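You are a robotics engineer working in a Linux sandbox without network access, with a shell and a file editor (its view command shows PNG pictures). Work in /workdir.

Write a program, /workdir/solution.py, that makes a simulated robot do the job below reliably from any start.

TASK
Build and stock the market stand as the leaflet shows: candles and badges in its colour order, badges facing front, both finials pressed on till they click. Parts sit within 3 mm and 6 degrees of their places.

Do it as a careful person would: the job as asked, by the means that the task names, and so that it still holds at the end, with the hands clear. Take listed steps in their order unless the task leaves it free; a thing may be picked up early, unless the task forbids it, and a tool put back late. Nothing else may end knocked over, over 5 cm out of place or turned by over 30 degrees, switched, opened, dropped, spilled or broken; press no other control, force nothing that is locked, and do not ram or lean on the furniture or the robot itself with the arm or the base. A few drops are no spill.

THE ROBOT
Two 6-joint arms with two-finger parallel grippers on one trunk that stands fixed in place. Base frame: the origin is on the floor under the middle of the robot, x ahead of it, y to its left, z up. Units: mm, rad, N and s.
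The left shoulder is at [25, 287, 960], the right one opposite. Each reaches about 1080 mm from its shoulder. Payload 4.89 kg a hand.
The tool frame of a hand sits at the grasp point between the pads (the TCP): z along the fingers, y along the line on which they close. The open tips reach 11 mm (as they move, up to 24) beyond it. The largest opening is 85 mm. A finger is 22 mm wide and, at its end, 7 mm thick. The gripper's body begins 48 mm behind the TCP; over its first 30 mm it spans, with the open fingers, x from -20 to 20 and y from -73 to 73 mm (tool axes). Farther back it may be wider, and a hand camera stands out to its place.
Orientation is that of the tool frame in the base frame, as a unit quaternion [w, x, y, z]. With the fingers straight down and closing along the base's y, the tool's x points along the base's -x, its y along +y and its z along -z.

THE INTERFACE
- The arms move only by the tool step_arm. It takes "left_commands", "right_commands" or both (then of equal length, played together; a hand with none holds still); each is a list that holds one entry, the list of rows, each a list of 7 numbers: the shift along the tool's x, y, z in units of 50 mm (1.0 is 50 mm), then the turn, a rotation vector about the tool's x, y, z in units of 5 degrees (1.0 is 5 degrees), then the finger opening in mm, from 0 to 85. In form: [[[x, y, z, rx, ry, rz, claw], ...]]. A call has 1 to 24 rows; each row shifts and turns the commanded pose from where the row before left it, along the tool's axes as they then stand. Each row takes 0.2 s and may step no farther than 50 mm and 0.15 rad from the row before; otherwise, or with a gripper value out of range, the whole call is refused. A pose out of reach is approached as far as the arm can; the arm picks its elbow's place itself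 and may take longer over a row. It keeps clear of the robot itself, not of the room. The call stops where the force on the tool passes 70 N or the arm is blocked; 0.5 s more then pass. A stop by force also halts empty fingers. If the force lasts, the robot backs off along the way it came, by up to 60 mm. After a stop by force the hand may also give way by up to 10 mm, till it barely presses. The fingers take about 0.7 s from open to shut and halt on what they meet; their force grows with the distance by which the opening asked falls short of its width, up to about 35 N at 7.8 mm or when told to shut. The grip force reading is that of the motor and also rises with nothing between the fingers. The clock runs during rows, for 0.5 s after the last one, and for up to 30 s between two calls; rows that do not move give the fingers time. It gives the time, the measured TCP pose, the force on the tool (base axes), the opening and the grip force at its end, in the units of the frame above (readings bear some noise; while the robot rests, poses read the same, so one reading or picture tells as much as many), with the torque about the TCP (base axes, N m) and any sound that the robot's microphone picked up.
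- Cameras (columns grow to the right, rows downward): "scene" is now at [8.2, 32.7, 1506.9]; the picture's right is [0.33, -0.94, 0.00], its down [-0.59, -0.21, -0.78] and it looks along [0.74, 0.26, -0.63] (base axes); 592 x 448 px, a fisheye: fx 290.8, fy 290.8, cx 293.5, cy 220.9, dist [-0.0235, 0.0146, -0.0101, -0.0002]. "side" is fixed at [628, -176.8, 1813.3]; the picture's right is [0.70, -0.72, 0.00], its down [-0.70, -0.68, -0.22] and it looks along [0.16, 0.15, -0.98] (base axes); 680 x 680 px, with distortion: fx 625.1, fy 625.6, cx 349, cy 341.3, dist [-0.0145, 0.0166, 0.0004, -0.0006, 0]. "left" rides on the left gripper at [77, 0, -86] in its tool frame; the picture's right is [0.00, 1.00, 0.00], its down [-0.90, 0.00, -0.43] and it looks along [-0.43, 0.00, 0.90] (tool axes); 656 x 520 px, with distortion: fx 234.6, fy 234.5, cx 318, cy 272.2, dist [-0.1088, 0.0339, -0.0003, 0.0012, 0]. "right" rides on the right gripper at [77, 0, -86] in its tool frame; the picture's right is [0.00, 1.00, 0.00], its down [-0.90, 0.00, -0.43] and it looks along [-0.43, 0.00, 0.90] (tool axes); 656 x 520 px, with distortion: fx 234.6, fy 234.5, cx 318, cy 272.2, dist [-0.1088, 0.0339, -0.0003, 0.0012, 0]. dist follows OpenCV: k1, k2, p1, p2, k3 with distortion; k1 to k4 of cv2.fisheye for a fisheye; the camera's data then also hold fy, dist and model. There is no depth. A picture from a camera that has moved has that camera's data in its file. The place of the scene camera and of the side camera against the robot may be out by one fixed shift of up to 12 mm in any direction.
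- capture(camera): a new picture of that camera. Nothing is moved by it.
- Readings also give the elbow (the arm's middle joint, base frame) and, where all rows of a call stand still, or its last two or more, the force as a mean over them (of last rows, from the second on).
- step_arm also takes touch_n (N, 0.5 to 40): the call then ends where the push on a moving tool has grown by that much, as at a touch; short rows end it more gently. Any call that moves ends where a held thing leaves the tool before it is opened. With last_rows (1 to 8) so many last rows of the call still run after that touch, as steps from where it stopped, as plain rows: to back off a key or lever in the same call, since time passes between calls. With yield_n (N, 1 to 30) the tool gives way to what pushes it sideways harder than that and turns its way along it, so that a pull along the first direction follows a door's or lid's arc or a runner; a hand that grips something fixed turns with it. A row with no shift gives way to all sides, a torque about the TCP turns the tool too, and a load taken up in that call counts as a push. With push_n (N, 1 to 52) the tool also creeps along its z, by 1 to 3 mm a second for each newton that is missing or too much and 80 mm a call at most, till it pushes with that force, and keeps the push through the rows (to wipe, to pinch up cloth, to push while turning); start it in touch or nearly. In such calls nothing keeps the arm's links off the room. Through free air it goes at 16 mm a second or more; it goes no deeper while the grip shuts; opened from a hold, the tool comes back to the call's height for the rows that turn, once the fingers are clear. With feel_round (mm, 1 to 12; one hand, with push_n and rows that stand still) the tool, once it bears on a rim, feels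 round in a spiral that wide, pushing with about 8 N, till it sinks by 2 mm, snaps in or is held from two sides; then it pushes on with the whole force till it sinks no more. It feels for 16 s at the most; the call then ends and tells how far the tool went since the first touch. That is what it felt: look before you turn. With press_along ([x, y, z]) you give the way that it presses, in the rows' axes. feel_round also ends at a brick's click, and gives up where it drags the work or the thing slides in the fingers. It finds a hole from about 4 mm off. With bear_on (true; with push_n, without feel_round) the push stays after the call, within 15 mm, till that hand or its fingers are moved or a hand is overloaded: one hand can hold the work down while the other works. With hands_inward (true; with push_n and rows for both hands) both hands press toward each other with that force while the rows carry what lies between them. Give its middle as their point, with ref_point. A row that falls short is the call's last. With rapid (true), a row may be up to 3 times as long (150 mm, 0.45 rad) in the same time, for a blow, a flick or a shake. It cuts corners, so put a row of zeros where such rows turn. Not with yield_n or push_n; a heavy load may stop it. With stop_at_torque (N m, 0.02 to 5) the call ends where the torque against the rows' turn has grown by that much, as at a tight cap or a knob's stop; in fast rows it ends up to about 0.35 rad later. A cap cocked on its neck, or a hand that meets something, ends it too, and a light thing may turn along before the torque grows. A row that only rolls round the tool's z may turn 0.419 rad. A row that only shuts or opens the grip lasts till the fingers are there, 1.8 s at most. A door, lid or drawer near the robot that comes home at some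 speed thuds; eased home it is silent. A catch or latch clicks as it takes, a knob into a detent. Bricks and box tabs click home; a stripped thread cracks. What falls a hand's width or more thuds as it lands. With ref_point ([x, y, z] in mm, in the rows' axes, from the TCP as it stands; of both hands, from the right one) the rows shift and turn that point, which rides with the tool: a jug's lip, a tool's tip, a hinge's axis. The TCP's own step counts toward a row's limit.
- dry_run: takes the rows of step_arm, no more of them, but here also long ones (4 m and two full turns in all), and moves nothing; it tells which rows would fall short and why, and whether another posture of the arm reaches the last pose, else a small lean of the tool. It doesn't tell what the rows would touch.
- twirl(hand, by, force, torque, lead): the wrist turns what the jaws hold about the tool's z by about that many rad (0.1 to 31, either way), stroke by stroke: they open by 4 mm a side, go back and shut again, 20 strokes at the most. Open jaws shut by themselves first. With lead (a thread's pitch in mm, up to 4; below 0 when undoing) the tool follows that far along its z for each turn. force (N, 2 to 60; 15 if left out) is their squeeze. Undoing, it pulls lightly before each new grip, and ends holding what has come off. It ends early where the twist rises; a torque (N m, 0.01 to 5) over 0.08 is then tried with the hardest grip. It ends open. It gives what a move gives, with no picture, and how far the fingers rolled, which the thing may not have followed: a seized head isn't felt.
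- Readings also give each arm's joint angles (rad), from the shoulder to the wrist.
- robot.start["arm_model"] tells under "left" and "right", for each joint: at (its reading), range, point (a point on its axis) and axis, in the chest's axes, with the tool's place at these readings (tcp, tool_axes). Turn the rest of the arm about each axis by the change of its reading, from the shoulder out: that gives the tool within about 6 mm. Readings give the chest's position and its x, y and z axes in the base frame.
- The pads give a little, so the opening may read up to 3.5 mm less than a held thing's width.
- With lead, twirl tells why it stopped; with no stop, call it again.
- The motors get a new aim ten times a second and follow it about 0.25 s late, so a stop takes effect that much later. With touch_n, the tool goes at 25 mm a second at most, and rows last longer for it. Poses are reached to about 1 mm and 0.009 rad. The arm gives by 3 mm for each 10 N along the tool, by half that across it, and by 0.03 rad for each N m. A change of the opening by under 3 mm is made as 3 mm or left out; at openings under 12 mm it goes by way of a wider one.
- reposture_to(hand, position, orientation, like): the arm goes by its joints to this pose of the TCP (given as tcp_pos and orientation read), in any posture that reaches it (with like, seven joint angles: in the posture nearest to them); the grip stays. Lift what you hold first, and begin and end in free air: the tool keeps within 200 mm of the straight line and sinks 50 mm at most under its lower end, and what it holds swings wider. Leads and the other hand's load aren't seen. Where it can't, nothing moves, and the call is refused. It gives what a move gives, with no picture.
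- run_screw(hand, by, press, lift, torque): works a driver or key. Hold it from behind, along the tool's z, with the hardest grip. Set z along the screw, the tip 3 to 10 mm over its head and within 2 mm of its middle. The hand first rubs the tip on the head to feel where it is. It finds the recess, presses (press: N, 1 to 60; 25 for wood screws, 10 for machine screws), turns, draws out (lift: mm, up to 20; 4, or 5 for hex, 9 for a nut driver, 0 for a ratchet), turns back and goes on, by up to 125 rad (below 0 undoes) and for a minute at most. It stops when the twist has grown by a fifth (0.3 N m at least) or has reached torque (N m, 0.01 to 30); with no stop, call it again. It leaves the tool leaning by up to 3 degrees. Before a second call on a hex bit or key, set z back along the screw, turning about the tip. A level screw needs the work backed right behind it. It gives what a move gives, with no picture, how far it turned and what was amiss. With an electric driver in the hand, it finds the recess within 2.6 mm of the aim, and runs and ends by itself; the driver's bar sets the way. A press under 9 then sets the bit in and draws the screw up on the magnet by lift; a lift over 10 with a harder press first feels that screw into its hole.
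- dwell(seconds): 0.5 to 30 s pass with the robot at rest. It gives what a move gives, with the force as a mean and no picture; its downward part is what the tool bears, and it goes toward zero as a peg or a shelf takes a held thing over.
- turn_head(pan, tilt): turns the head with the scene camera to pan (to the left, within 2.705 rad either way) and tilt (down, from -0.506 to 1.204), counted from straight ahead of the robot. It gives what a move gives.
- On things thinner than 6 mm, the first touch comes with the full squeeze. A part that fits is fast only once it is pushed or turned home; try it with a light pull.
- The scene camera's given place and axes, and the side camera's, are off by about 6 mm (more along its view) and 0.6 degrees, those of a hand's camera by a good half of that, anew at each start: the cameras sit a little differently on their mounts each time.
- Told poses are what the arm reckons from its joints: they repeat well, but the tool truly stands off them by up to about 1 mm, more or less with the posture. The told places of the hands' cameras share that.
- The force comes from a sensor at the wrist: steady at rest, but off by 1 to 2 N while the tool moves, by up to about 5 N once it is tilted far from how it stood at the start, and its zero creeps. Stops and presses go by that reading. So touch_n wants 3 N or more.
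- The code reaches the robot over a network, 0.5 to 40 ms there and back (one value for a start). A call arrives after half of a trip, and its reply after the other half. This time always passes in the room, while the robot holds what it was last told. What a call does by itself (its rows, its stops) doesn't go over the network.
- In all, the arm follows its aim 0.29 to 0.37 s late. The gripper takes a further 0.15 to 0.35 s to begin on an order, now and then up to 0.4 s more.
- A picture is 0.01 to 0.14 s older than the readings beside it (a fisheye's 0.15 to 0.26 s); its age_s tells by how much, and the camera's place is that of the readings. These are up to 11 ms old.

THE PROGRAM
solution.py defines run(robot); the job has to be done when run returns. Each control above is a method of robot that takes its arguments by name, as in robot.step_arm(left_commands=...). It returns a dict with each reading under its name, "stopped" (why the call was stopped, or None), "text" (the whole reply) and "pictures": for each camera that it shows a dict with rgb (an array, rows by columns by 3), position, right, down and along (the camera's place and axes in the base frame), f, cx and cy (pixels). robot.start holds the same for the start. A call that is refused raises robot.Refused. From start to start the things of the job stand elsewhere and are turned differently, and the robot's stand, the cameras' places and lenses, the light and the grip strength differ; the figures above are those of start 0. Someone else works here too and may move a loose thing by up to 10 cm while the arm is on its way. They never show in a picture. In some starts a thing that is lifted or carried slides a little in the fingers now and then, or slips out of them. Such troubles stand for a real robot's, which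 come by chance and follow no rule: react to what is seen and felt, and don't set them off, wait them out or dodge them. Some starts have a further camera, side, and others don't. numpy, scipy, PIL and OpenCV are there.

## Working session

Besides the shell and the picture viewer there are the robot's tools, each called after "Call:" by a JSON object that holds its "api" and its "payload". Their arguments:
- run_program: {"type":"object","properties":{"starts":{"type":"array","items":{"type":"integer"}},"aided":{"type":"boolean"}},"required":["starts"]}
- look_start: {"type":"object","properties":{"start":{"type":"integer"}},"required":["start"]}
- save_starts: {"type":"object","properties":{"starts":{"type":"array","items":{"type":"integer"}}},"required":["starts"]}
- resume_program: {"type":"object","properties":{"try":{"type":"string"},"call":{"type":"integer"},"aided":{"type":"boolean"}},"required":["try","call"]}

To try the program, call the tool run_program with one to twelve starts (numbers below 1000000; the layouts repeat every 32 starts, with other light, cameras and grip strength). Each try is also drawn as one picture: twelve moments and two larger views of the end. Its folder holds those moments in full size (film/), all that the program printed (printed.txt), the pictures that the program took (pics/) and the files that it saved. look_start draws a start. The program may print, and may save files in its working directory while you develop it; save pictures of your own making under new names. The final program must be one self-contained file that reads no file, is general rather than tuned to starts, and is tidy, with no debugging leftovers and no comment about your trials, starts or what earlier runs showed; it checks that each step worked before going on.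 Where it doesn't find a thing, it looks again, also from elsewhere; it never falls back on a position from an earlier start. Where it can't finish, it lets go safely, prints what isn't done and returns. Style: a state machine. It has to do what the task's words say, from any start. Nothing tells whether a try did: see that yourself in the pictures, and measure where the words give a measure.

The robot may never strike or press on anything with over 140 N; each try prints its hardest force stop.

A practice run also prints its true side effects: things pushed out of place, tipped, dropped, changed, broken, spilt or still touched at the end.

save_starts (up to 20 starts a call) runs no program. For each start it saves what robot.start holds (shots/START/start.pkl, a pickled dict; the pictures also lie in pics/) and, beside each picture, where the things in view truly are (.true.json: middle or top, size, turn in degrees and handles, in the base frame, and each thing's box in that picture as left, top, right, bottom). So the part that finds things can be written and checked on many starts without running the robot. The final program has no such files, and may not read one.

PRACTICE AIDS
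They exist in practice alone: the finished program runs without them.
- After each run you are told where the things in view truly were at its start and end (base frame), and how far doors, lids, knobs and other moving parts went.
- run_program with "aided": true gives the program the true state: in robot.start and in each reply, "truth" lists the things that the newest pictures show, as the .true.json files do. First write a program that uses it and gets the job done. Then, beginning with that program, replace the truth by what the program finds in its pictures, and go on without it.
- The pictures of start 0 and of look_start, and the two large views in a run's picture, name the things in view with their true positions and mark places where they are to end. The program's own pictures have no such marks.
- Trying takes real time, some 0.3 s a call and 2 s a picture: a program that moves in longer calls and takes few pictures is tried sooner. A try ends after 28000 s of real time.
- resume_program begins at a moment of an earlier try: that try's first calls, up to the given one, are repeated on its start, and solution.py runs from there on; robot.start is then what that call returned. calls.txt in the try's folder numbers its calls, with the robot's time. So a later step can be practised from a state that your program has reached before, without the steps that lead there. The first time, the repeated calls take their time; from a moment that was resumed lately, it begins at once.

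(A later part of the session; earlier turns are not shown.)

```bash
cd /workdir; cat src/d_find.py src/e_arm.py
```

```text
# ---------------------------------------------------------------------------
# Finding things on the table
# ---------------------------------------------------------------------------

WORK_AREA = ((520.0, 1280.0), (-640.0, 700.0))
CELL = 4.0
FULL_TURN, HALF_TURN = np.arange(-180, 180, 3.0), np.arange(-90, 90, 2.0)


class ColourMap:
    """What some views say about the colours on level planes over the table: 1 yes, -1 no, 0 not seen."""

    def __init__(self, views, known=(), area=WORK_AREA):
        self.views, self.area = views, area
        self.solids = {view: [thing.solid(view) for thing in known] for view in views}
        self.levels, self.layers = {}, {}

    def level(self, z):
        if z not in self.levels:
            points = level_grid(*self.area, CELL, z)
            flat, self.levels[z] = points.reshape(-1, 3), []
            for view in self.views:
                seen = view.shows(flat)
                seen[seen] = ~hidden(view.eye[:3, 3], flat[seen], self.solids[view], 2.0, 6.0)
                self.levels[z].append((seen.reshape(points.shape[:2]), view.colours(view.pixels(points))))
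        return self.levels[z]

    def layer(self, z, colour):
        z = TABLE_Z + 6.0 * round((z - TABLE_Z) / 6.0)
        if (z, colour) not in self.layers:
            votes = sum(seen * (2.0 * is_colour(rgb, colour) - 1) for seen, rgb in self.level(z))
            count = sum(seen.astype(float) for seen, _ in self.level(z))
            self.layers[z, colour] = np.pad((votes / np.maximum(count, 1)).astype(np.float32), 60)
        return self.layers[z, colour]

    def places(self, marks, stance, yaws, count):
        """The best level places for a thing with these marks that stands like stance: score and pose."""
        points = carry(stance, [point for point, _, _ in marks])
        layers = [self.layer(point[2], colour) for point, (_, colour, _) in zip(points, marks)]
        weights = np.array([weight for _, _, weight in marks], np.float32)
        rows, columns = np.array(layers[0].shape) - 120
        scores = np.zeros((len(yaws), rows, columns), np.float32)
        for score, yaw in zip(scores, yaws):
            cells = np.round(carry(turn(EZ, yaw), points)[:, :2] / CELL).astype(int) + 60
            for (i, j), layer, weight in zip(cells, layers, weights / np.abs(weights).sum()):
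                score += weight * layer[i:i + rows, j:j + columns]
        found = []
        for _ in range(count):
            k, i, j = np.unravel_index(scores.argmax(), scores.shape)
            place = shift(self.area[0][0] + i * CELL, self.area[1][0] + j * CELL) @ turn(EZ, yaws[k]) @ stance
            found.append((float(scores[k, i, j]), place))
            alike = np.abs((np.asarray(yaws) - yaws[k] + 180) % 360 - 180) < 20
            scores[alike, max(i - 4, 0):i + 5, max(j - 4, 0):j + 5] = -9
        return found

    def table_area(self):
        """The ranges of x and y over which the grey of the table top shows."""
        grey = cv2.medianBlur(np.uint8(self.layer(TABLE_Z, "grey")[60:-60, 60:-60] > 0), 7)
        _, labels, sizes, _ = cv2.connectedComponentsWithStats(grey)
        points = level_grid(*self.area, CELL, TABLE_Z)[labels == 1 + sizes[1:, cv2.CC_STAT_AREA].argmax()]
        return [tuple(np.percentile(points[:, i], (0.2, 99.8))) for i in (0, 1)]

    def room_around(self, thing):
        """A function that tells how far points lie inside the free table top, were the thing not there."""
        points = level_grid(*self.area, CELL, TABLE_Z)
        own = (np.abs(carry(inverse(thing.world()), points)[..., :2]) < thing.shape.boxes[0, 3:5] + 6).all(-1)
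        free = np.uint8(own | (self.layer(TABLE_Z, "grey")[60:-60, 60:-60] > 0))
        free = cv2.medianBlur(cv2.morphologyEx(free, cv2.MORPH_CLOSE, np.ones((3, 3), np.uint8)), 3)
        room = CELL * (distance_transform_edt(free) - distance_transform_edt(1 - free))

        def room_at(spots):
            cells = np.round((spots[..., :2] - points[0, 0, :2]) / CELL).astype(int)
            return room[tuple(np.moveaxis(np.clip(cells, 0, np.array(room.shape) - 1), -1, 0))]
        return room_at


def best_order(table, colours):
    """The likeliest order of the colours and its lead over the next, from a table [guess, place, colour]."""
    scores = {order: np.sqrt(table[:, range(len(order)), order]).mean(1).max()
              for order in itertools.permutations(range(len(colours)))}
    first, second = sorted(scores, key=scores.get, reverse=True)[:2]
    return [colours[i] for i in first], scores[first] - scores[second]


def read_row(view, leaflet, spots, colours):
    """The order in which the leaflet shows the colours at its spots, and how sure that is."""
    guesses, patch = level_grid((-7, 7.1), (-5, 5.1), 1.0, 0.0), level_grid((-2, 2.1), (-2, 2.1), 2.0, 0.0)
    points = guesses.reshape(-1, 1, 1, 3) + np.array(spots)[:, None] + patch.reshape(-1, 3)
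    points = carry(leaflet.world() @ SHEET, points)
    around = carry(leaflet.world() @ SHEET, level_grid((-45, 5), (15, 85), 5.0, 0.0).reshape(-1, 3))
    rgb = view.colours(view.pixels(points)) / np.median(view.colours(view.pixels(around)), 0)
    return best_order(np.stack([(likeness(rgb, name) * view.shows(points)).mean(2) for name in colours], 2), colours)


def around(point, reach):
    return (point[0] - reach, point[0] + reach), (point[1] - reach, point[1] + reach)


def track(views, root, things):
    """Bring a thing and what it carries up to date; the share of their edges that the views bear out."""
    group = [thing for thing in things if root in thing.lineage()]
    fit(views, {thing: thing.play for thing in group}, things, (5, 3, 2))
    if agreement(views, group, things) < 0.75:
        refit(views, root, [root.pose], 3 * np.array(root.play), things, (16, 10, 6, 3, 2))
    return agreement(views, group, things)


def track_load(views, part, things):
    """Bring the pose of a part in the fingers up to date.

    The hand's own camera sees it edge-on, so a slide shows clearly only on a wide part, or in a second view.
    """
    spread = part.play
    if len(views) > 1:
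        spread = np.where(part.play > 1, 4, 1) * part.play
    fit(views, {part: spread}, things, (5, 3, 2))
    if (len(views) > 1 or np.ptp(part.shape.corners[:, 0]) > 100) and agreement(views[-1:], [part], things) < 0.8:
        down = unit(-views[0].tool[2, :3] * (1, 0, 1))
        starts = [pose(PAD_MIDDLE + slid * down) @ turn(EY, swung) @ pose(-PAD_MIDDLE) @ part.home
                  for slid in (0, 7, 14, 22, -6) for swung in (0, -7, 7, -15, 15, -26, 26)]
        refit(views, part, starts, 2 * part.play, things, (8, 4, 2))


def seek_moved(views, root, things):
    """Fit the base or the tray, with what it carries, from the likeliest places near where it was."""
    group = [thing for thing in things if root in thing.lineage()]
    marks = [(carry(inverse(root.pose) @ thing.world(), point), colour, weight)
             for thing in group for point, colour, weight in thing.shape.marks]
    others = [thing for thing in things if thing not in group]
    colours = ColourMap(views, others, around(root.pose[:2, 3], 330))
    found = colours.places(marks, shift(z=TABLE_Z), yaw_of(root.pose) + np.arange(-60, 61, 2.0), 5)
    refit(views, root, [T for _, T in found], ON_TABLE, things, (12, 8, 4, 2))


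class Stain:
    """Where a view has a part's colour over the table: above 0 yes, below 0 no, 0 where that cannot be told."""

    SPAN, GRAIN = 1.8, 0.009        # of the undistorted picture, in tangents

    def __init__(self, view, part, things):
        self.back = inverse(view.eye)
        rays = 1500 * level_grid((-self.SPAN, self.SPAN), (-self.SPAN, self.SPAN), self.GRAIN, 1.0)
        far, eye = carry(view.eye, rays.reshape(-1, 3)), view.eye[:3, 3]
        own = is_colour(view.colours(view.lens(rays)), "white" if part.colour == "cream" else part.colour).ravel()
        alike = [thing.solid(view) for thing in things
                 if thing is not part and (thing.colour == part.colour or thing.kind == "leaflet")]
        votes = np.where(own & hidden(eye, far, [TABLE], 0, 0), 1.0, -0.5) * view.shows(far)
        votes[own] *= ~hidden(eye, far[own], alike, 2, 0)
        self.votes = np.float32(votes.reshape(rays.shape[:2]))
        self.blur(2.0)

    def blur(self, width):
        self.soft = cv2.GaussianBlur(self.votes, (0, 0), width)

    def at(self, points):
        """The votes at points, and where these are in the picture."""
        local = carry(self.back, points)
        cells = (local[..., :2] / np.maximum(local[..., 2:], 1) + self.SPAN) / self.GRAIN + 0.5
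        cells = np.clip(cells, 0, len(self.soft) - 1)
        return self.soft[cells[..., 0].astype(int), cells[..., 1].astype(int)], cells

    def cover(self, bodies):
        """For each body of points, how much more of the picture it covers with the colour than without."""
        votes, cells = self.at(bodies)
        cells = cells - cells.mean(1, keepdims=True)
        return votes.mean(1) * np.abs(np.linalg.det(cells.transpose(0, 2, 1) @ cells)) ** 0.3


def poses_by_colour(views, part, things, area):
    """Resting poses in which a part accounts for most of its colour in the views, the best first.

    They are found by a random search uphill.
    """
    stains, chance = [Stain(view, part, things) for view in views], np.random.default_rng(len(views))
    body = part.shape.body[:64] - part.shape.middle
    agility = 8 / np.sqrt((body ** 2).mean(0).sum() - (body ** 2).mean(0) + 200)      # rad about each of its axes
    grid = level_grid(*area, 7.0, TABLE_Z + 300).reshape(-1, 3)
    grounds = np.full(len(grid), TABLE_Z + 20)
    for thing in things:
        if thing is not part and thing.kind != "leaflet":
            corners = carry(thing.world(), thing.shape.corners)
            over = ((grid > corners.min(0) - 30) & (grid < corners.max(0) + 30))[:, :2].all(1)
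            grounds[over] = np.maximum(grounds[over], min(corners[:, 2].max(), TABLE_Z + 110))
    nearest = cKDTree(grid[:, :2])

    def settled(middles, turns):
        """The middles, moved so that the part neither floats nor sinks into the table, and their scores."""
        points = middles[:, None] + body @ turns.transpose(0, 2, 1)
        lowest, (off, i) = points[..., 2].min(1), nearest.query(middles[:, :2])
        drop = (np.clip(lowest, TABLE_Z, grounds[i] + 4) - lowest)[:, None] * EZ
        return middles + drop, sum(stain.cover(points + drop[:, None]) for stain in stains) - 1e6 * (off > 7)

    reach = np.abs(body).max()
    spots = np.vstack([(grid * (1, 1, 0) + z * EZ)[z < grounds + min(reach, 50)] for z in TABLE_Z + np.arange(4, 160, 10)])
    votes = np.array([stain.at(spots)[0] for stain in stains])
    spots = spots[np.argsort(-(np.sqrt(votes + 0.51) * (votes != 0)).sum(0))[:int(30 + 12 * reach)]]
    turns = Rotation.random(6000, chance).as_matrix()
    middles, scores = settled(chance.choice(spots, 6000), turns)
    for size in np.geomspace(1.0, 0.06, 24):
        best = np.argsort(-scores)[:int(60 + 200 * size)]
        for stain in stains:
            stain.blur(0.4 + 1.3 * size)
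        steps = chance.normal(0, size, (10, len(best), 6)) * np.linspace(0, 1, 10)[:, None, None]
        swings = Rotation.from_rotvec((steps[..., 3:] * agility).reshape(-1, 3)).as_matrix()
        turns = (turns[best] @ swings.reshape(10, -1, 3, 3)).reshape(-1, 3, 3)
        middles, scores = settled((middles[best] + 12 * steps[..., :3]).reshape(-1, 3), turns)
        kept = scores.reshape(10, -1).argmax(0) * len(best) + np.arange(len(best))
        middles, turns, scores = middles[kept], turns[kept], scores[kept]
    return [pose(middles[i], turns[i]) @ pose(-part.shape.middle) for i in np.argsort(-scores)]


def turned_over(part, T, turns):
    """A part's poses after each of the turns about its middle."""
    return [T @ pose(part.shape.middle) @ each @ pose(-part.shape.middle) for each in turns]


def likely_poses(views, part, things, area):
    """Where a lost part may be: where its colour is, straight under where it was, or shifted on the level."""
    middle, places = pose(part.shape.middle), []
    for T in poses_by_colour(views, part, things, area):
        if all(distance(T @ middle, other @ middle) > 6 or abs(T[:3, 2] @ other[:3, 2]) < 0.97 for other in places):
            places.append(T)
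    flips = [np.eye(4)] + [turn(axis, 180) for axis in np.eye(3)[:1 if part.shape.rounds else 3]]
    starts = [start for T in places[:3] for start in turned_over(part, T, flips)]
    starts += [at_height(part.world(), z) for z in (TABLE_Z + 3, RACK_Z)]
    if part.shape.marks:
        colours = ColourMap(views, [thing for thing in things if thing is not part], area)
        yaws = [0] if part.shape.rounds else HALF_TURN
        starts += [T for z in (TABLE_Z, RACK_Z) for _, T in colours.places(part.shape.marks, shift(z=z), yaws, 2)]
    return starts


def faces_rightly(views, badge):
    """Whether the views from behind a badge show its colour in its middle, and those from the front its button."""
    ring, score = carry(badge.world() @ shift(0, -2, 28.5) @ turn(EX, 90), 10.5 * np.array(compass(12))), 0.0
    for view in views:
        coloured = is_colour(view.colours(view.pixels(ring)), badge.colour)
        score += unit(view.eye[:3, 3] - ring[0]) @ badge.world()[:3, 1] * (view.shows(ring) @ (coloured - 0.5))
    return score > 0


def best_fit(views, part, starts, last, things):
    """The best pose that a loose part's fit reaches from the starts; None where the views bear out none."""
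    found = []
    for start in starts:
        part.lay(start)
        for view in views:
            view.wobble = np.zeros(6)
        fit(views, {part: (4, 4, 4, 20, 20, 1) if part.kind == "finial" else ANYHOW}, things, (8, 5, 3, 2))
        # Of two poses that look alike, the likelier has turned over less and has its foot nearer to the old place.
        doubt = lean_of(inverse(last) @ part.pose) / 30 + np.hypot(*(part.pose - last)[:2, 3]) / 25
        log("  seek", part.middle(), part.pose[:3, 2], part.pose[:3, 1], edge_count(views, [part], things), round(merit(views, [part], things)), round(presence(views, part, things), 2), round(doubt, 1), quiet=True)  #dev
        if (presence(views, part, things) > 0.55 and agreement(views, [part], things) > 0.45
                and (part.kind != "badge" or faces_rightly(views, part))):
            found.append((merit(views, [part], things) - doubt, part.pose))
    return max(found, key=lambda one: one[0])[1] if found else None


def seek_part(views, part, things, area):
    """Find a part wherever and however it lies in an area; False, and no change, where the views do not show it."""
    last = part.world()
    T = best_fit(views, part, likely_poses(views, part, things, area), last, things)
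    if T is not None and part.kind == "finial":
        turns = [turn(EZ, yaw) @ turn(EY, lean) for lean in (45, 90, 135) for yaw in range(0, 360, 45)]
        T = best_fit(views, part, turned_over(part, T, [np.eye(4), turn(EY, 180)] + turns), last, things)
    if T is not None and part.shape.rounds:
        T = T @ turn(EZ, np.degrees(np.arctan2(-T[2, 1], -T[2, 0])))        # a round part gets a level y
        off_square = lean_of(T) - 90 * round(lean_of(T) / 90)
        if part.kind == "finial" and abs(off_square) < 12:
            T, = turned_over(part, T, [turn(EY, -off_square)])
    part.lay(last if T is None else T, LOOSE)
    return T is not None


# ---------------------------------------------------------------------------
# The arms
# ---------------------------------------------------------------------------

DOWN = turn(EY, 180)            # the tool with its fingers down and its camera on the robot's side
ARM_LENGTH = 817.0              # upper arm and forearm
WRIST_LINK, TOOL_LENGTH = 100.0, 242.0
MAX_STRETCH = ARM_LENGTH - 9.0
MAX_ROLL, MAX_LEAN = 168.0, 95.0
STIFFNESS = 3.3                 # N for each mm that the arm gives
PAD_MIDDLE = np.array([0, 0, 12.0])
WRIST_BOX = np.array([[0, 0, 0, 55, 55, 55]], float)


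class Trouble(Exception):
    """A step did not work out."""


def tool_pose(position, yaw=0.0, tilt=0.0, cant=0.0):
    """Tilt swings the fingers away from the camera's side; cant swings them along the closing line."""
    return pose(position) @ turn(EZ, yaw) @ turn((cant, -tilt, 0), 1) @ DOWN


def tool_angles(T):
    upright = T @ DOWN
    swing = unit(np.cross(EZ, upright[:3, 2])) * lean_of(upright)
    yaw = yaw_of(turn(swing, -1) @ upright)
    cant, pitch, _ = carry(turn(EZ, -yaw), swing)
    return np.array([yaw, -pitch, cant])


def way_out(T):
    """The way along which the open fingers leave a part at the tool pose T: as nearly up as may be."""
    up = EZ - T[2, 1] * T[:3, 1]
    return unit(up) if np.linalg.norm(up) > 0.7 else -T[:3, 2]


class Hand:
    """One arm with its gripper and camera."""

    def __init__(self, robot, name):
        self.robot, self.name = robot, name
        self.sign = 1.0 if name == "left" else -1.0
        start, model = robot.start, robot.start["arm_model"][name]
        points = np.array(model["point"], float)
        self.shoulder = points[0] + start["chest position"]
        self.offset = float((points[5] - points[0]) @ np.array(model["axis"][1]))
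        u, _, vt = np.linalg.svd(np.array(model["tool_axes"], float).T)
        self.told_mount = inverse(pose(start[name + "_tcp_pos"], u @ vt)) @ camera_pose(start["pictures"][name])
        self.mount, self.gain = self.told_mount.copy(), np.ones(3, np.float32)
        self.claw, self.load, self.skew, self.sounds = 85.0, None, np.eye(4), ""
        self.note(start)
        self.free_force = self.force        # the last reading with nothing touched

    def note(self, reply):
        w, x, y, z = reply[self.name + "_orientation"]
        self.tool = pose(reply[self.name + "_tcp_pos"], Rotation.from_quat([x, y, z, w]).as_matrix()) @ self.skew
        self.force = np.array(reply[self.name + "_force"], float)
        self.opening = float(reply[self.name + "_opening"])
        self.stopped = reply.get("stopped")
        self.sounds += reply.get("heard") or ""

    def posture(self, T):
        """Stretch of the arm, roll of the last joint, and the places of the wrist's joints, for tool poses."""
        x, z = T[..., :3, 0], T[..., :3, 2]
        wrist = T[..., :3, 3] - TOOL_LENGTH * z
        dx, dy = wrist[..., 0] - self.shoulder[0], wrist[..., 1] - self.shoulder[1]
        heading = np.arctan2(dy, dx) - np.arcsin(np.clip(self.offset / np.hypot(dx, dy), -1, 1))
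        across = np.stack([-np.sin(heading), np.cos(heading), 0 * heading], -1)
        link = unit(np.cross(z, across))
        knuckle = wrist - WRIST_LINK * link
        forearm_end = knuckle - self.offset * across
        roll = np.degrees(np.arctan2((np.cross(link, x) * z).sum(-1), -(link * x).sum(-1)))
        return np.linalg.norm(forearm_end - self.shoulder, axis=-1), roll, (knuckle, forearm_end)

    def strain(self, T):
        """How awkward tool poses are for the arm; endless where it cannot reach them."""
        stretch, roll, (knuckle, forearm_end) = self.posture(T)
        lean = np.degrees(np.arccos(np.clip(-T[..., 2, 2], -1, 1)))
        sideways = np.abs((unit(knuckle - forearm_end) * T[..., :3, 2]).sum(-1))
        cost = (np.maximum(stretch - 750, 0) / 45) ** 2 + (np.maximum(np.abs(roll) - 135, 0) / 25) ** 2
        cost = cost + (roll / 250) ** 2 + (np.maximum(lean - 48, 0) / 12) ** 2
        fits = (stretch <= MAX_STRETCH) & (np.abs(roll) <= MAX_ROLL) & (lean <= MAX_LEAN) & (sideways < 0.88)
        return np.where(fits, cost, np.inf)

    def within_reach(self, T):
        """The pose, drawn level toward the shoulder as far as is needed to reach it."""
        for _ in range(8):
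            excess = self.posture(T)[0] - MAX_STRETCH
            if excess <= 0:
                break
            T = pose(unit((self.shoulder - T[:3, 3]) * (1, 1, 0)) * (excess + 1.0)) @ T
        return T

    def solids(self, T, opening):
        wrist = [(pose(point), WRIST_BOX) for point in self.posture(T)[2]]
        return [(T, np.vstack([finger_boxes(opening), HAND_BODY]))] + wrist

    def line(self, A, B, step=45.0):
        """Poses from A to B, turning the way round that the last joint allows."""
        first, last = tool_angles(A), tool_angles(B)
        wanted = self.posture(B)[1] - self.posture(A)[1]
        change = last - first
        change[0] -= 360 * np.round((change[0] - wanted) / 360)
        count = int(max(1, np.ceil(distance(A, B) / step), np.ceil(np.abs(change).sum() / 8.0)))
        poses = [tool_pose(A[:3, 3] + s * (B[:3, 3] - A[:3, 3]), *(first + s * change))
                 for s in np.arange(1, count + 1) / count]
        return [self.within_reach(T) for T in poses[:-1]] + [B]

    def follow(self, poses, **options):
        """Go through the poses; False where the move was stopped."""
        rows, last = [], self.tool
        for T in poses:
            twist = twist_between(last, T)
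            count = int(max(1, np.ceil(np.linalg.norm(twist[:3]) / 49), np.ceil(np.linalg.norm(twist[3:]) / 0.145)))
            for i in range(count):
                along = spin(twist[3:] * i / count).T @ twist[:3]
                rows.append([*along / count / 50, *np.degrees(twist[3:]) / count / 5])
            last = T
        for chunk in np.array_split(np.array(rows), -(-len(rows) // 24)):
            self.send(chunk, **options)
            if self.stopped:
                return False
        return True

    def send(self, rows, **options):
        commands = [[[float(v) for v in row] + [float(self.claw)] for row in rows]]
        self.note(self.robot.step_arm(**{self.name + "_commands": commands}, **options))
        if self.load and (self.opening < 1.0 or "left the tool" in (self.stopped or "")):
            self.let_go()
            raise Trouble("the part slipped out of the fingers")

    def go(self, T, step=45.0, **options):
        return self.follow(self.line(self.tool, T, step), **options)

    def glide(self, offset, step=45.0, **options):
        """Shift the tool without turning it."""
        count = int(np.ceil(max(np.linalg.norm(offset), 0.1) / step))
        return self.follow([pose(np.array(offset) * (i + 1) / count) @ self.tool for i in range(count)], **options)

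    def rise(self, height, step=45.0, **options):
        return self.glide((self.within_reach(shift(z=height) @ self.tool) - self.tool)[:3, 3], step, **options)

    def press(self, force, **options):
        """Push straight down."""
        self.send(np.zeros((3, 6)), push_n=force, press_along=[float(v) for v in -self.tool[2, :3]], **options)

    def bears(self):
        """Whether something under the hand has stopped it or holds it up."""
        return bool(self.stopped) or self.force[2] > self.free_force[2] + 2.2

    def grip(self, opening):
        self.claw = opening
        self.send(np.zeros((1, 6)))

    def take(self, thing, held):
        """From now on the thing rides with the tool, at the pose held, and slides about the pads if at all."""
        closing = np.abs(held[1, :3])
        thing.lay(held, np.r_[1.5 - 1.1 * closing, 0.4 + 1.6 * closing])
        self.load, thing.holder, thing.home = thing, self, held
        thing.pivot = carry(inverse(held), PAD_MIDDLE)

    def let_go(self):
        self.load.lay(self.load.world())
        self.load = None

    def look(self):
        return View(self, self.robot.capture(camera=self.name)["pictures"][self.name], self.opening)

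    def trust(self, view):
        """Take the tool to be where a fitted view, just taken, has it."""
        self.skew = inverse(view.told_tool) @ view.tool
        self.tool = view.tool
```

```bash
cd /workdir; cat src/a_geom.py src/b_shapes.py
```

```text
import copy
import itertools

import cv2
import numpy as np
from scipy.ndimage import distance_transform_edt, gaussian_filter1d
from scipy.spatial import cKDTree
from scipy.spatial.transform import Rotation
from scipy.stats import qmc

# ---------------------------------------------------------------------------
# Geometry helpers (mm; poses are 4 x 4 matrices)
# ---------------------------------------------------------------------------

EX, EY, EZ = np.eye(3)


def unit(v):
    v = np.asarray(v, float)
    return v / np.maximum(np.linalg.norm(v, axis=-1, keepdims=True), 1e-9)


def pose(position=(0, 0, 0), axes=None):
    T = np.eye(4)
    T[:3, 3] = position
    if axes is not None:
        T[:3, :3] = axes
    return T


def shift(x=0.0, y=0.0, z=0.0):
    return pose((x, y, z))


def spin(vector):
    """Rotation matrix of a rotation vector in rad."""
    return cv2.Rodrigues(np.asarray(vector, float))[0]


def turn(axis, degrees):
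    return pose(axes=spin(np.asarray(axis, float) * np.radians(degrees)))


def rotvec(R):
    return Rotation.from_matrix(R[:3, :3]).as_rotvec()


def inverse(T):
    return pose(-T[:3, :3].T @ T[:3, 3], T[:3, :3].T)


def carry(T, points):
    return np.asarray(points, float) @ T[:3, :3].T + T[:3, 3]


def nudged(T, twist):
    """T shifted and turned by a small twist given in its own axes."""
    return T @ pose(twist[:3], spin(twist[3:]))


def twist_between(A, B):
    D = inverse(A) @ B
    return np.r_[D[:3, 3], rotvec(D)]


def distance(A, B):
    return float(np.linalg.norm(A[:3, 3] - B[:3, 3]))


def angle(A, B):
    return float(np.degrees(np.linalg.norm(rotvec(A[:3, :3].T @ B[:3, :3]))))


def yaw_of(T):
    return float(np.degrees(np.arctan2(T[1, 0], T[0, 0])))


def lean_of(T):
    return float(np.degrees(np.arccos(np.clip(T[2, 2], -1, 1))))


def at_height(T, z):
    return pose((T[0, 3], T[1, 3], z), T[:3, :3])


# ---------------------------------------------------------------------------
# Shapes
# ---------------------------------------------------------------------------

OUTLINE, BEND, RIM, PAINT = range(4)      # kinds of edge; a bend is too blunt to show except in outline
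CORNERS = np.array(list(itertools.product((-1, 1), repeat=3)))


class Shape:
    """Edges for the camera to match, boxes that hide or block, and marks of colour."""

    def __init__(self, is_plain=lambda points: slice(None)):
        self.rows = []          # point, tangent, two faces' normals, ways and widths, kind
        self.boxes = []         # middle and half size of boxes that enclose it
        self.cores = []         # the same of boxes that it encloses
        self.rounds = []        # radius and height at both ends of turned sections
        self.marks = []         # point, colour, and weight (below 0: not of that colour)
        self.body = None        # points spread through where it shows its own colour
        self.is_plain = is_plain

    def box(self, low, high, core=1.0):
        low, high = np.array(low, float), np.array(high, float)
        self.boxes.append(np.r_[(low + high) / 2, np.abs(high - low) / 2])
        self.cores.append(self.boxes[-1] * (1, 1, 1, core, core, 1))
        return self

    def sample(self, point, tangent, face_a, face_b, kind):
        self.rows.append(np.r_[point, tangent, face_a[0], face_a[1], face_a[2],
                               face_b[0], face_b[1], face_b[2], kind])

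    def edge(self, a, b, face_a, face_b, kind=OUTLINE, step=4.0):
        """A straight edge; a face is its normal, its way from the edge and its width."""
        a, b = np.array(a, float), np.array(b, float)
        length = np.linalg.norm(b - a)
        margin = min(1.5, length * 0.3) / length
        for s in np.linspace(margin, 1 - margin, max(2, int(length / step))):
            self.sample(a + s * (b - a), unit(b - a), face_a, face_b, kind)
        return self

    def prism(self, outline, low, high, axes=np.eye(3), kind=OUTLINE, step=4.0):
        """An anticlockwise outline drawn out along the third of the axes; a hole runs clockwise."""
        u, v, w = np.asarray(axes, float)
        corners = [x * u + y * v for x, y in outline]
        for before, a, b in zip(np.roll(corners, 1, 0), corners, np.roll(corners, -1, 0)):
            along, earlier = unit(b - a), unit(a - before)
            out, length = np.cross(along, w), np.linalg.norm(b - a)
            for level, up in ((high, w), (low, -w)):
                self.edge(a + level * w, b + level * w, (up, -out, 10), (out, -up, high - low), kind, step)
            if kind == OUTLINE and np.cross(earlier, along) @ w > 0:
                self.edge(a + low * w, a + high * w, (out, along, length),
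                          (np.cross(earlier, w), -earlier, np.linalg.norm(a - before)), kind, min(step, 2.0))
        return self

    def block(self, length, width, height, step=4.0):
        x, y = length / 2, width / 2
        self.prism([(-x, -y), (x, -y), (x, y), (-x, y)], 0, height, step=step)
        return self.box((-x, -y, 0), (x, y, height))

    def slot(self, x, y, length, width, low, high):
        a, b = length / 2, width / 2
        return self.prism([(x - a, y - b), (x - a, y + b), (x + a, y + b), (x + a, y - b)],
                          low, high, kind=RIM, step=3.0)

    def bore(self, x, y, radius, low, high):
        for out in compass(int(8 + 1.5 * radius)):
            for level, up in ((high, EZ), (low, -EZ)):
                self.sample(radius * out + (x, y, level), np.cross(EZ, out),
                            (up, out, 5), (-out, -up, high - low), RIM)
        return self

    def turned(self, radius, low, high, ends=(-1, 1)):
        self.rounds.append(((radius, low), (radius, high)))
        for out in compass(int(10 + 2 * radius)):
            for end in ends:
                self.sample(radius * out + (0, 0, high if end > 0 else low), np.cross(EZ, out),
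                            (end * EZ, -out, 2 * radius), (out, -end * EZ, high - low), OUTLINE)
        return self.box((-radius, -radius, low), (radius, radius, high), core=0.68)

    def lathe(self, profile):
        """A turned solid, from the radii and heights of its profile between the middles of foot and top."""
        self.rounds += zip(profile[1:-2], profile[2:-1])
        for out in compass(30):
            points, along = [radius * out + z * EZ for radius, z in profile], np.cross(EZ, out)
            for corner, *ends in zip(points[1:], points, points[2:]):
                faces = [(sign * np.cross(along, unit(end - corner)), unit(end - corner), np.linalg.norm(end - corner))
                         for sign, end in zip((-1, 1), ends)]
                self.sample(corner, along, *faces, BEND)
        return self

    def mark(self, xs, ys, z, colour, weight, T=np.eye(4)):
        """A grid of marks that share the weight."""
        points = [(x, y, z) for x in xs for y in ys]
        self.marks += [(carry(T, p), colour, weight / len(points)) for p in points]
        return self

    def mark_top(self, length, width, z, colour, ring=0.5):
        """Marks just inside a top face, and just outside it, where its colour ends."""
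        x, y = length / 2, width / 2
        xs, ys = np.linspace(5 - x, x - 5, 11), np.linspace(4 - y, y - 4, 2 + int(width / 45))
        self.mark(xs, ys, z, colour, 1.0)
        return self.mark(xs, (-y - 8, y + 8), z, colour, -ring).mark((-x - 8, x + 8), ys, z, colour, -ring / 2)

    def done(self):
        self.rows, self.boxes, self.cores = np.array(self.rows), np.array(self.boxes), np.array(self.cores)
        self.corners = (self.boxes[:, None, :3] + CORNERS * self.boxes[:, None, 3:]).reshape(-1, 3)
        self.middle = (self.corners.min(0) + self.corners.max(0)) / 2
        volumes, spots = self.cores[:, 3:].prod(1) + 1e-9, qmc.Halton(4, scramble=False).random(200)
        cores = self.cores[np.searchsorted(np.cumsum(volumes) / volumes.sum(), spots[:, 0])]
        body = cores[:, :3] + (1.8 * spots[:, 1:] - 0.9) * cores[:, 3:]
        self.body = body[self.is_plain(body)][:96]
        return self

    def edges_from(self, eye):
        """The edge samples, with the flanks of turned sections as seen from eye."""
        flanks = Shape()
        reach, towards = np.hypot(*eye[:2]), np.arctan2(eye[1], eye[0])
        front = np.array([np.cos(towards), np.sin(towards), 0])
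        for (r0, z0), (r1, z1) in self.rounds:
            grazing = (r0 + (r1 - r0) * (eye[2] - z0) / (z1 - z0)) / max(reach, 1e-6)
            for sign in (-1, 1) if abs(grazing) < 0.85 else ():
                out = spin(sign * np.arccos(grazing) * EZ) @ front
                sight = unit(eye - r0 * out - z0 * EZ)
                flanks.edge(r0 * out + z0 * EZ, r1 * out + z1 * EZ,
                            (sight, -out, r0 + r1), (-sight, -out, r0 + r1), step=2.5)
        return np.vstack([self.rows, *flanks.rows])


def compass(count):
    return [np.array([np.cos(a), np.sin(a), 0]) for a in np.linspace(0, 2 * np.pi, count, endpoint=False)]


def finger_reach(opening):
    """How far the finger tips stand beyond the TCP."""
    return float(np.sqrt(57.5 ** 2 - (opening / 2 - 5.7) ** 2) - 33.0)


def finger_boxes(opening):
    """Middle and half size, in the tool's axes, of boxes that enclose the fingers."""
    inner, tip = opening / 2, finger_reach(opening)
    shape = Shape()
    for side in (-1, 1):
        shape.box((-11, side * inner, tip - 38), (11, side * (inner + 7.5), tip))
        shape.box((-13.5, side * (inner + 5), tip - 42), (13.5, side * (inner + 14), tip - 5))
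        shape.box((-20, side * inner * 0.6, -52), (20, side * (inner + 28), tip - 37))
        shape.box((-14, side * inner, -52), (14, side * min(inner + 44, 73), tip - 52))
    return np.array(shape.boxes)


PALM = np.array(Shape().box((-20, -73, -80), (20, 73, -48)).boxes)
HAND_BODY = np.array(Shape().box((-20, -73, -80), (20, 73, -48)).box((-42, -48, -290), (42, 48, -78))
                     .box((20, -32, -130), (102, 32, -70)).boxes)


# ---------------------------------------------------------------------------
# The kit. A part's origin is the middle of its foot; the fingers close along its y.
# ---------------------------------------------------------------------------

TABLE_Z = 740.0
TABLE = (shift(z=TABLE_Z), np.array([[1000, 0, -50, 480, 900, 50]], float))
RACK_Z = 756.0
TRAY_TOP = 16.0
ROW = np.array([-1.5, -0.5, 0.5, 1.5])
SHEET = turn(EX, 60.0)          # the leaflet's face from the middle of its foot: x right, y up the page


def base_shape():
    shape = Shape().block(300, 140, 20).mark_top(300, 140, 20, "wood")
    for x in (-1, 1):
        shape.slot(125 * x, 0, 9.9, 101, 8, 20)
        shape.edge((110 * x, -62, 20.3), (110 * x, -69, 20.3), (EZ, -x * EX, 7), (EZ, x * EX, 10), PAINT, 2)
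    shape.edge((-110, -62, 20.3), (110, -62, 20.3), (EZ, -EY, 7), (EZ, EY, 10), PAINT)
    shape.mark((-125, 125), np.linspace(-40, 40, 5), 20, "dark", 0.5)
    return shape.mark(np.linspace(-100, 100, 9), (-65,), 20, "red", 0.4)


def side_shape():
    outline = [(-50, 0), (50, 0), (50, 12), (60, 12), (60, 84), (43, 84), (43, 100), (17, 100), (17, 84),
               (0, 84), (0, 48), (-17, 48), (-17, 64), (-43, 64), (-43, 48), (-60, 48), (-60, 12), (-50, 12)]
    shape = Shape().prism(outline, -4.5, 4.5, (EX, EZ, -EY), step=3)
    for x0, x1, z0, z1 in ((-50, 50, 0, 12), (-60, 60, 12, 48), (0, 60, 48, 84),
                           (-43, -17, 48, 64), (17, 43, 84, 100)):
        shape.box((x0, -4.5, z0), (x1, 4.5, z1))
    return shape


def shelf_shape(colour):
    shape = Shape().block(280, 54, 12).mark_top(280, 54, 12, colour)
    for x in (-1, 1):
        shape.slot(125 * x, 0, 10, 27, 0, 12)
        if colour == "teal":
            shape.bore(100 * x, 0, 3.85, 0, 12)
    for i in ROW:
        if colour == "teal":
            shape.slot(44 * i, 0, 37, 2.8, 3, 12)
        else:
            shape.bore(54 * i, 0, 11.7, 0, 12)
    return shape


def sign_shape():
    shape = Shape().block(224, 16, 36).bore(-100, 0, 4.35, 0, 36).bore(100, 0, 4.35, 0, 36)
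    return shape.mark_top(224, 16, 36, "white", ring=0.7).mark((-100, 100), (0,), 36, "dark", 0.2)


def badge_shape():
    """A coloured card with a white button on its front."""
    shape = Shape(lambda points: np.hypot(points[:, 0], points[:, 2] - 28.5) > 15.5)
    return shape.block(36, 2, 56, step=3).box((-9, -5, 19.5), (9, -1, 37.5))


def finial_shape():
    shape = Shape().lathe([(0, 0), (7.5, 0), (10, 3), (10, 13), (4, 19.5), (0, 19.5)])
    shape.box((-10, -10, 3), (10, 10, 13), core=0.68).box((-7, -7, 0), (7, 7, 19.5), core=0.3)
    return shape.mark((-4, 4), (-4, 4), 12, "red", 1.0).mark((-16, 16), (-16, 16), 8, "red", -1.0)


def tray_shape():
    shape = Shape().block(240, 290, TRAY_TOP, step=6).mark_top(240, 290, TRAY_TOP, "wood")
    for i in ROW:
        shape.slot(58 * i, -120, 37, 2.8, 4, TRAY_TOP).bore(58 * i, -55, 11.7, 4, TRAY_TOP)
    for side_x, post_x in ((35, -90), (90, -30)):
        shape.slot(side_x, 70, 9.9, 101, 4, TRAY_TOP).bore(post_x, 115, 4.2, 5, TRAY_TOP)
    return shape.mark((35, 90), (30, 70, 110), 50, "brown", 0.4)


def leaflet_shape():
    shape = Shape().prism([(-215, 0), (215, 0), (215, 300), (-215, 300)], -2, 0, SHEET[:3, :3].T, step=8)
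    for up in range(0, 300, 30):
        low, high = carry(SHEET, (-215, up, 0)), carry(SHEET, (215, up + 30, 0))
        shape.box(low, (215, 200, high[2]), core=0.0)
    across = np.linspace(45, 150, 6)
    shape.mark(across, (24, 38), 0, "reddish", 1.0, SHEET).mark(across, (52, 70), 0, "greenish", 0.7, SHEET)
    shape.mark((-195, -175, -35, -15, 10, 195), (20, 60), 0, "white", 0.5, SHEET)
    return shape.mark((-125, -105, -85), (32, 52), 0, "white", -0.3, SHEET)


SHAPES = {name: shape.done() for name, shape in {
    "base": base_shape(),
    "tray": tray_shape(),
    "leaflet": leaflet_shape(),
    "side": side_shape(),
    "candle shelf": shelf_shape("pink"),
    "badge shelf": shelf_shape("teal"),
    "sign": sign_shape(),
    "badge": badge_shape(),
    "candle": Shape().turned(11, 0, 76, (-1,)).box((-6, -6, 76), (6, 6, 85), core=0.2),
    "post": Shape().turned(3.5, 0, 11, (-1,)).turned(7, 11, 81).turned(4, 81, 118, (1,)).turned(2.6, 118, 127, (1,)),
    "finial": finial_shape(),
}.items()}


# How far a pose may be off: mm along and degrees about the thing's own axes.
SETTLED = (2.5, 2.5, 0, 0, 0, 1.2)
ON_TABLE = (8, 8, 0, 0, 0, 4)
LEANING = (8, 8, 0.3, 0.3, 0.05, 4)
ON_RACK = (8, 8, 6, 1, 6, 3)
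UPRIGHT = (3, 3, 0.2, 0.05, 0.05, 0.05)
LOOSE = (2, 2, 1.5, 1, 1.5, 1)
ANYHOW = (3, 3, 3, 4, 4, 4)
IN_SEAT = (0.4, 0.4, 0.3, 0.4, 0.3, 0.2)
WOBBLY = (0.4, 0.4, 0.4, 2.5, 0.7, 0.8)


class Thing:
    """Something in the room.

    Its pose counts from its parent, from the tool that holds it, or from the base frame. What sits
    in a seat or in the fingers has a home there, from which it strays only by its play.
    """

    def __init__(self, kind, colour, T, play=SETTLED):
        self.kind, self.colour, self.shape = kind, colour, SHAPES[kind]
        self.lay(T, play)

    def __str__(self):
        return f"{self.colour} {self.kind}"

    def world(self, view=None):
        if self.holder:
            return (view.tool if view and view.hand is self.holder else self.holder.tool) @ self.pose
        return self.parent.world() @ self.pose if self.parent else self.pose

    def solid(self, view=None):
        return self.world(view), self.shape.boxes

    def middle(self):
        return carry(self.world(), self.shape.middle)

    def lineage(self):
        return [self] + (self.parent.lineage() if self.parent else [])

    def lay(self, T, play=ANYHOW):
        """Let it lie by itself at the pose T."""
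        self.pose, self.play, self.pivot = T, play, self.shape.middle
        self.parent = self.holder = self.home = None

    def seat(self, T, parent):
        """Let it sit at the pose T, and go with the parent from now on."""
        self.lay(inverse(parent.world()) @ T, WOBBLY if self.kind == "badge" else IN_SEAT)
        self.parent, self.home, self.pivot = parent, self.pose, np.zeros(3)
```

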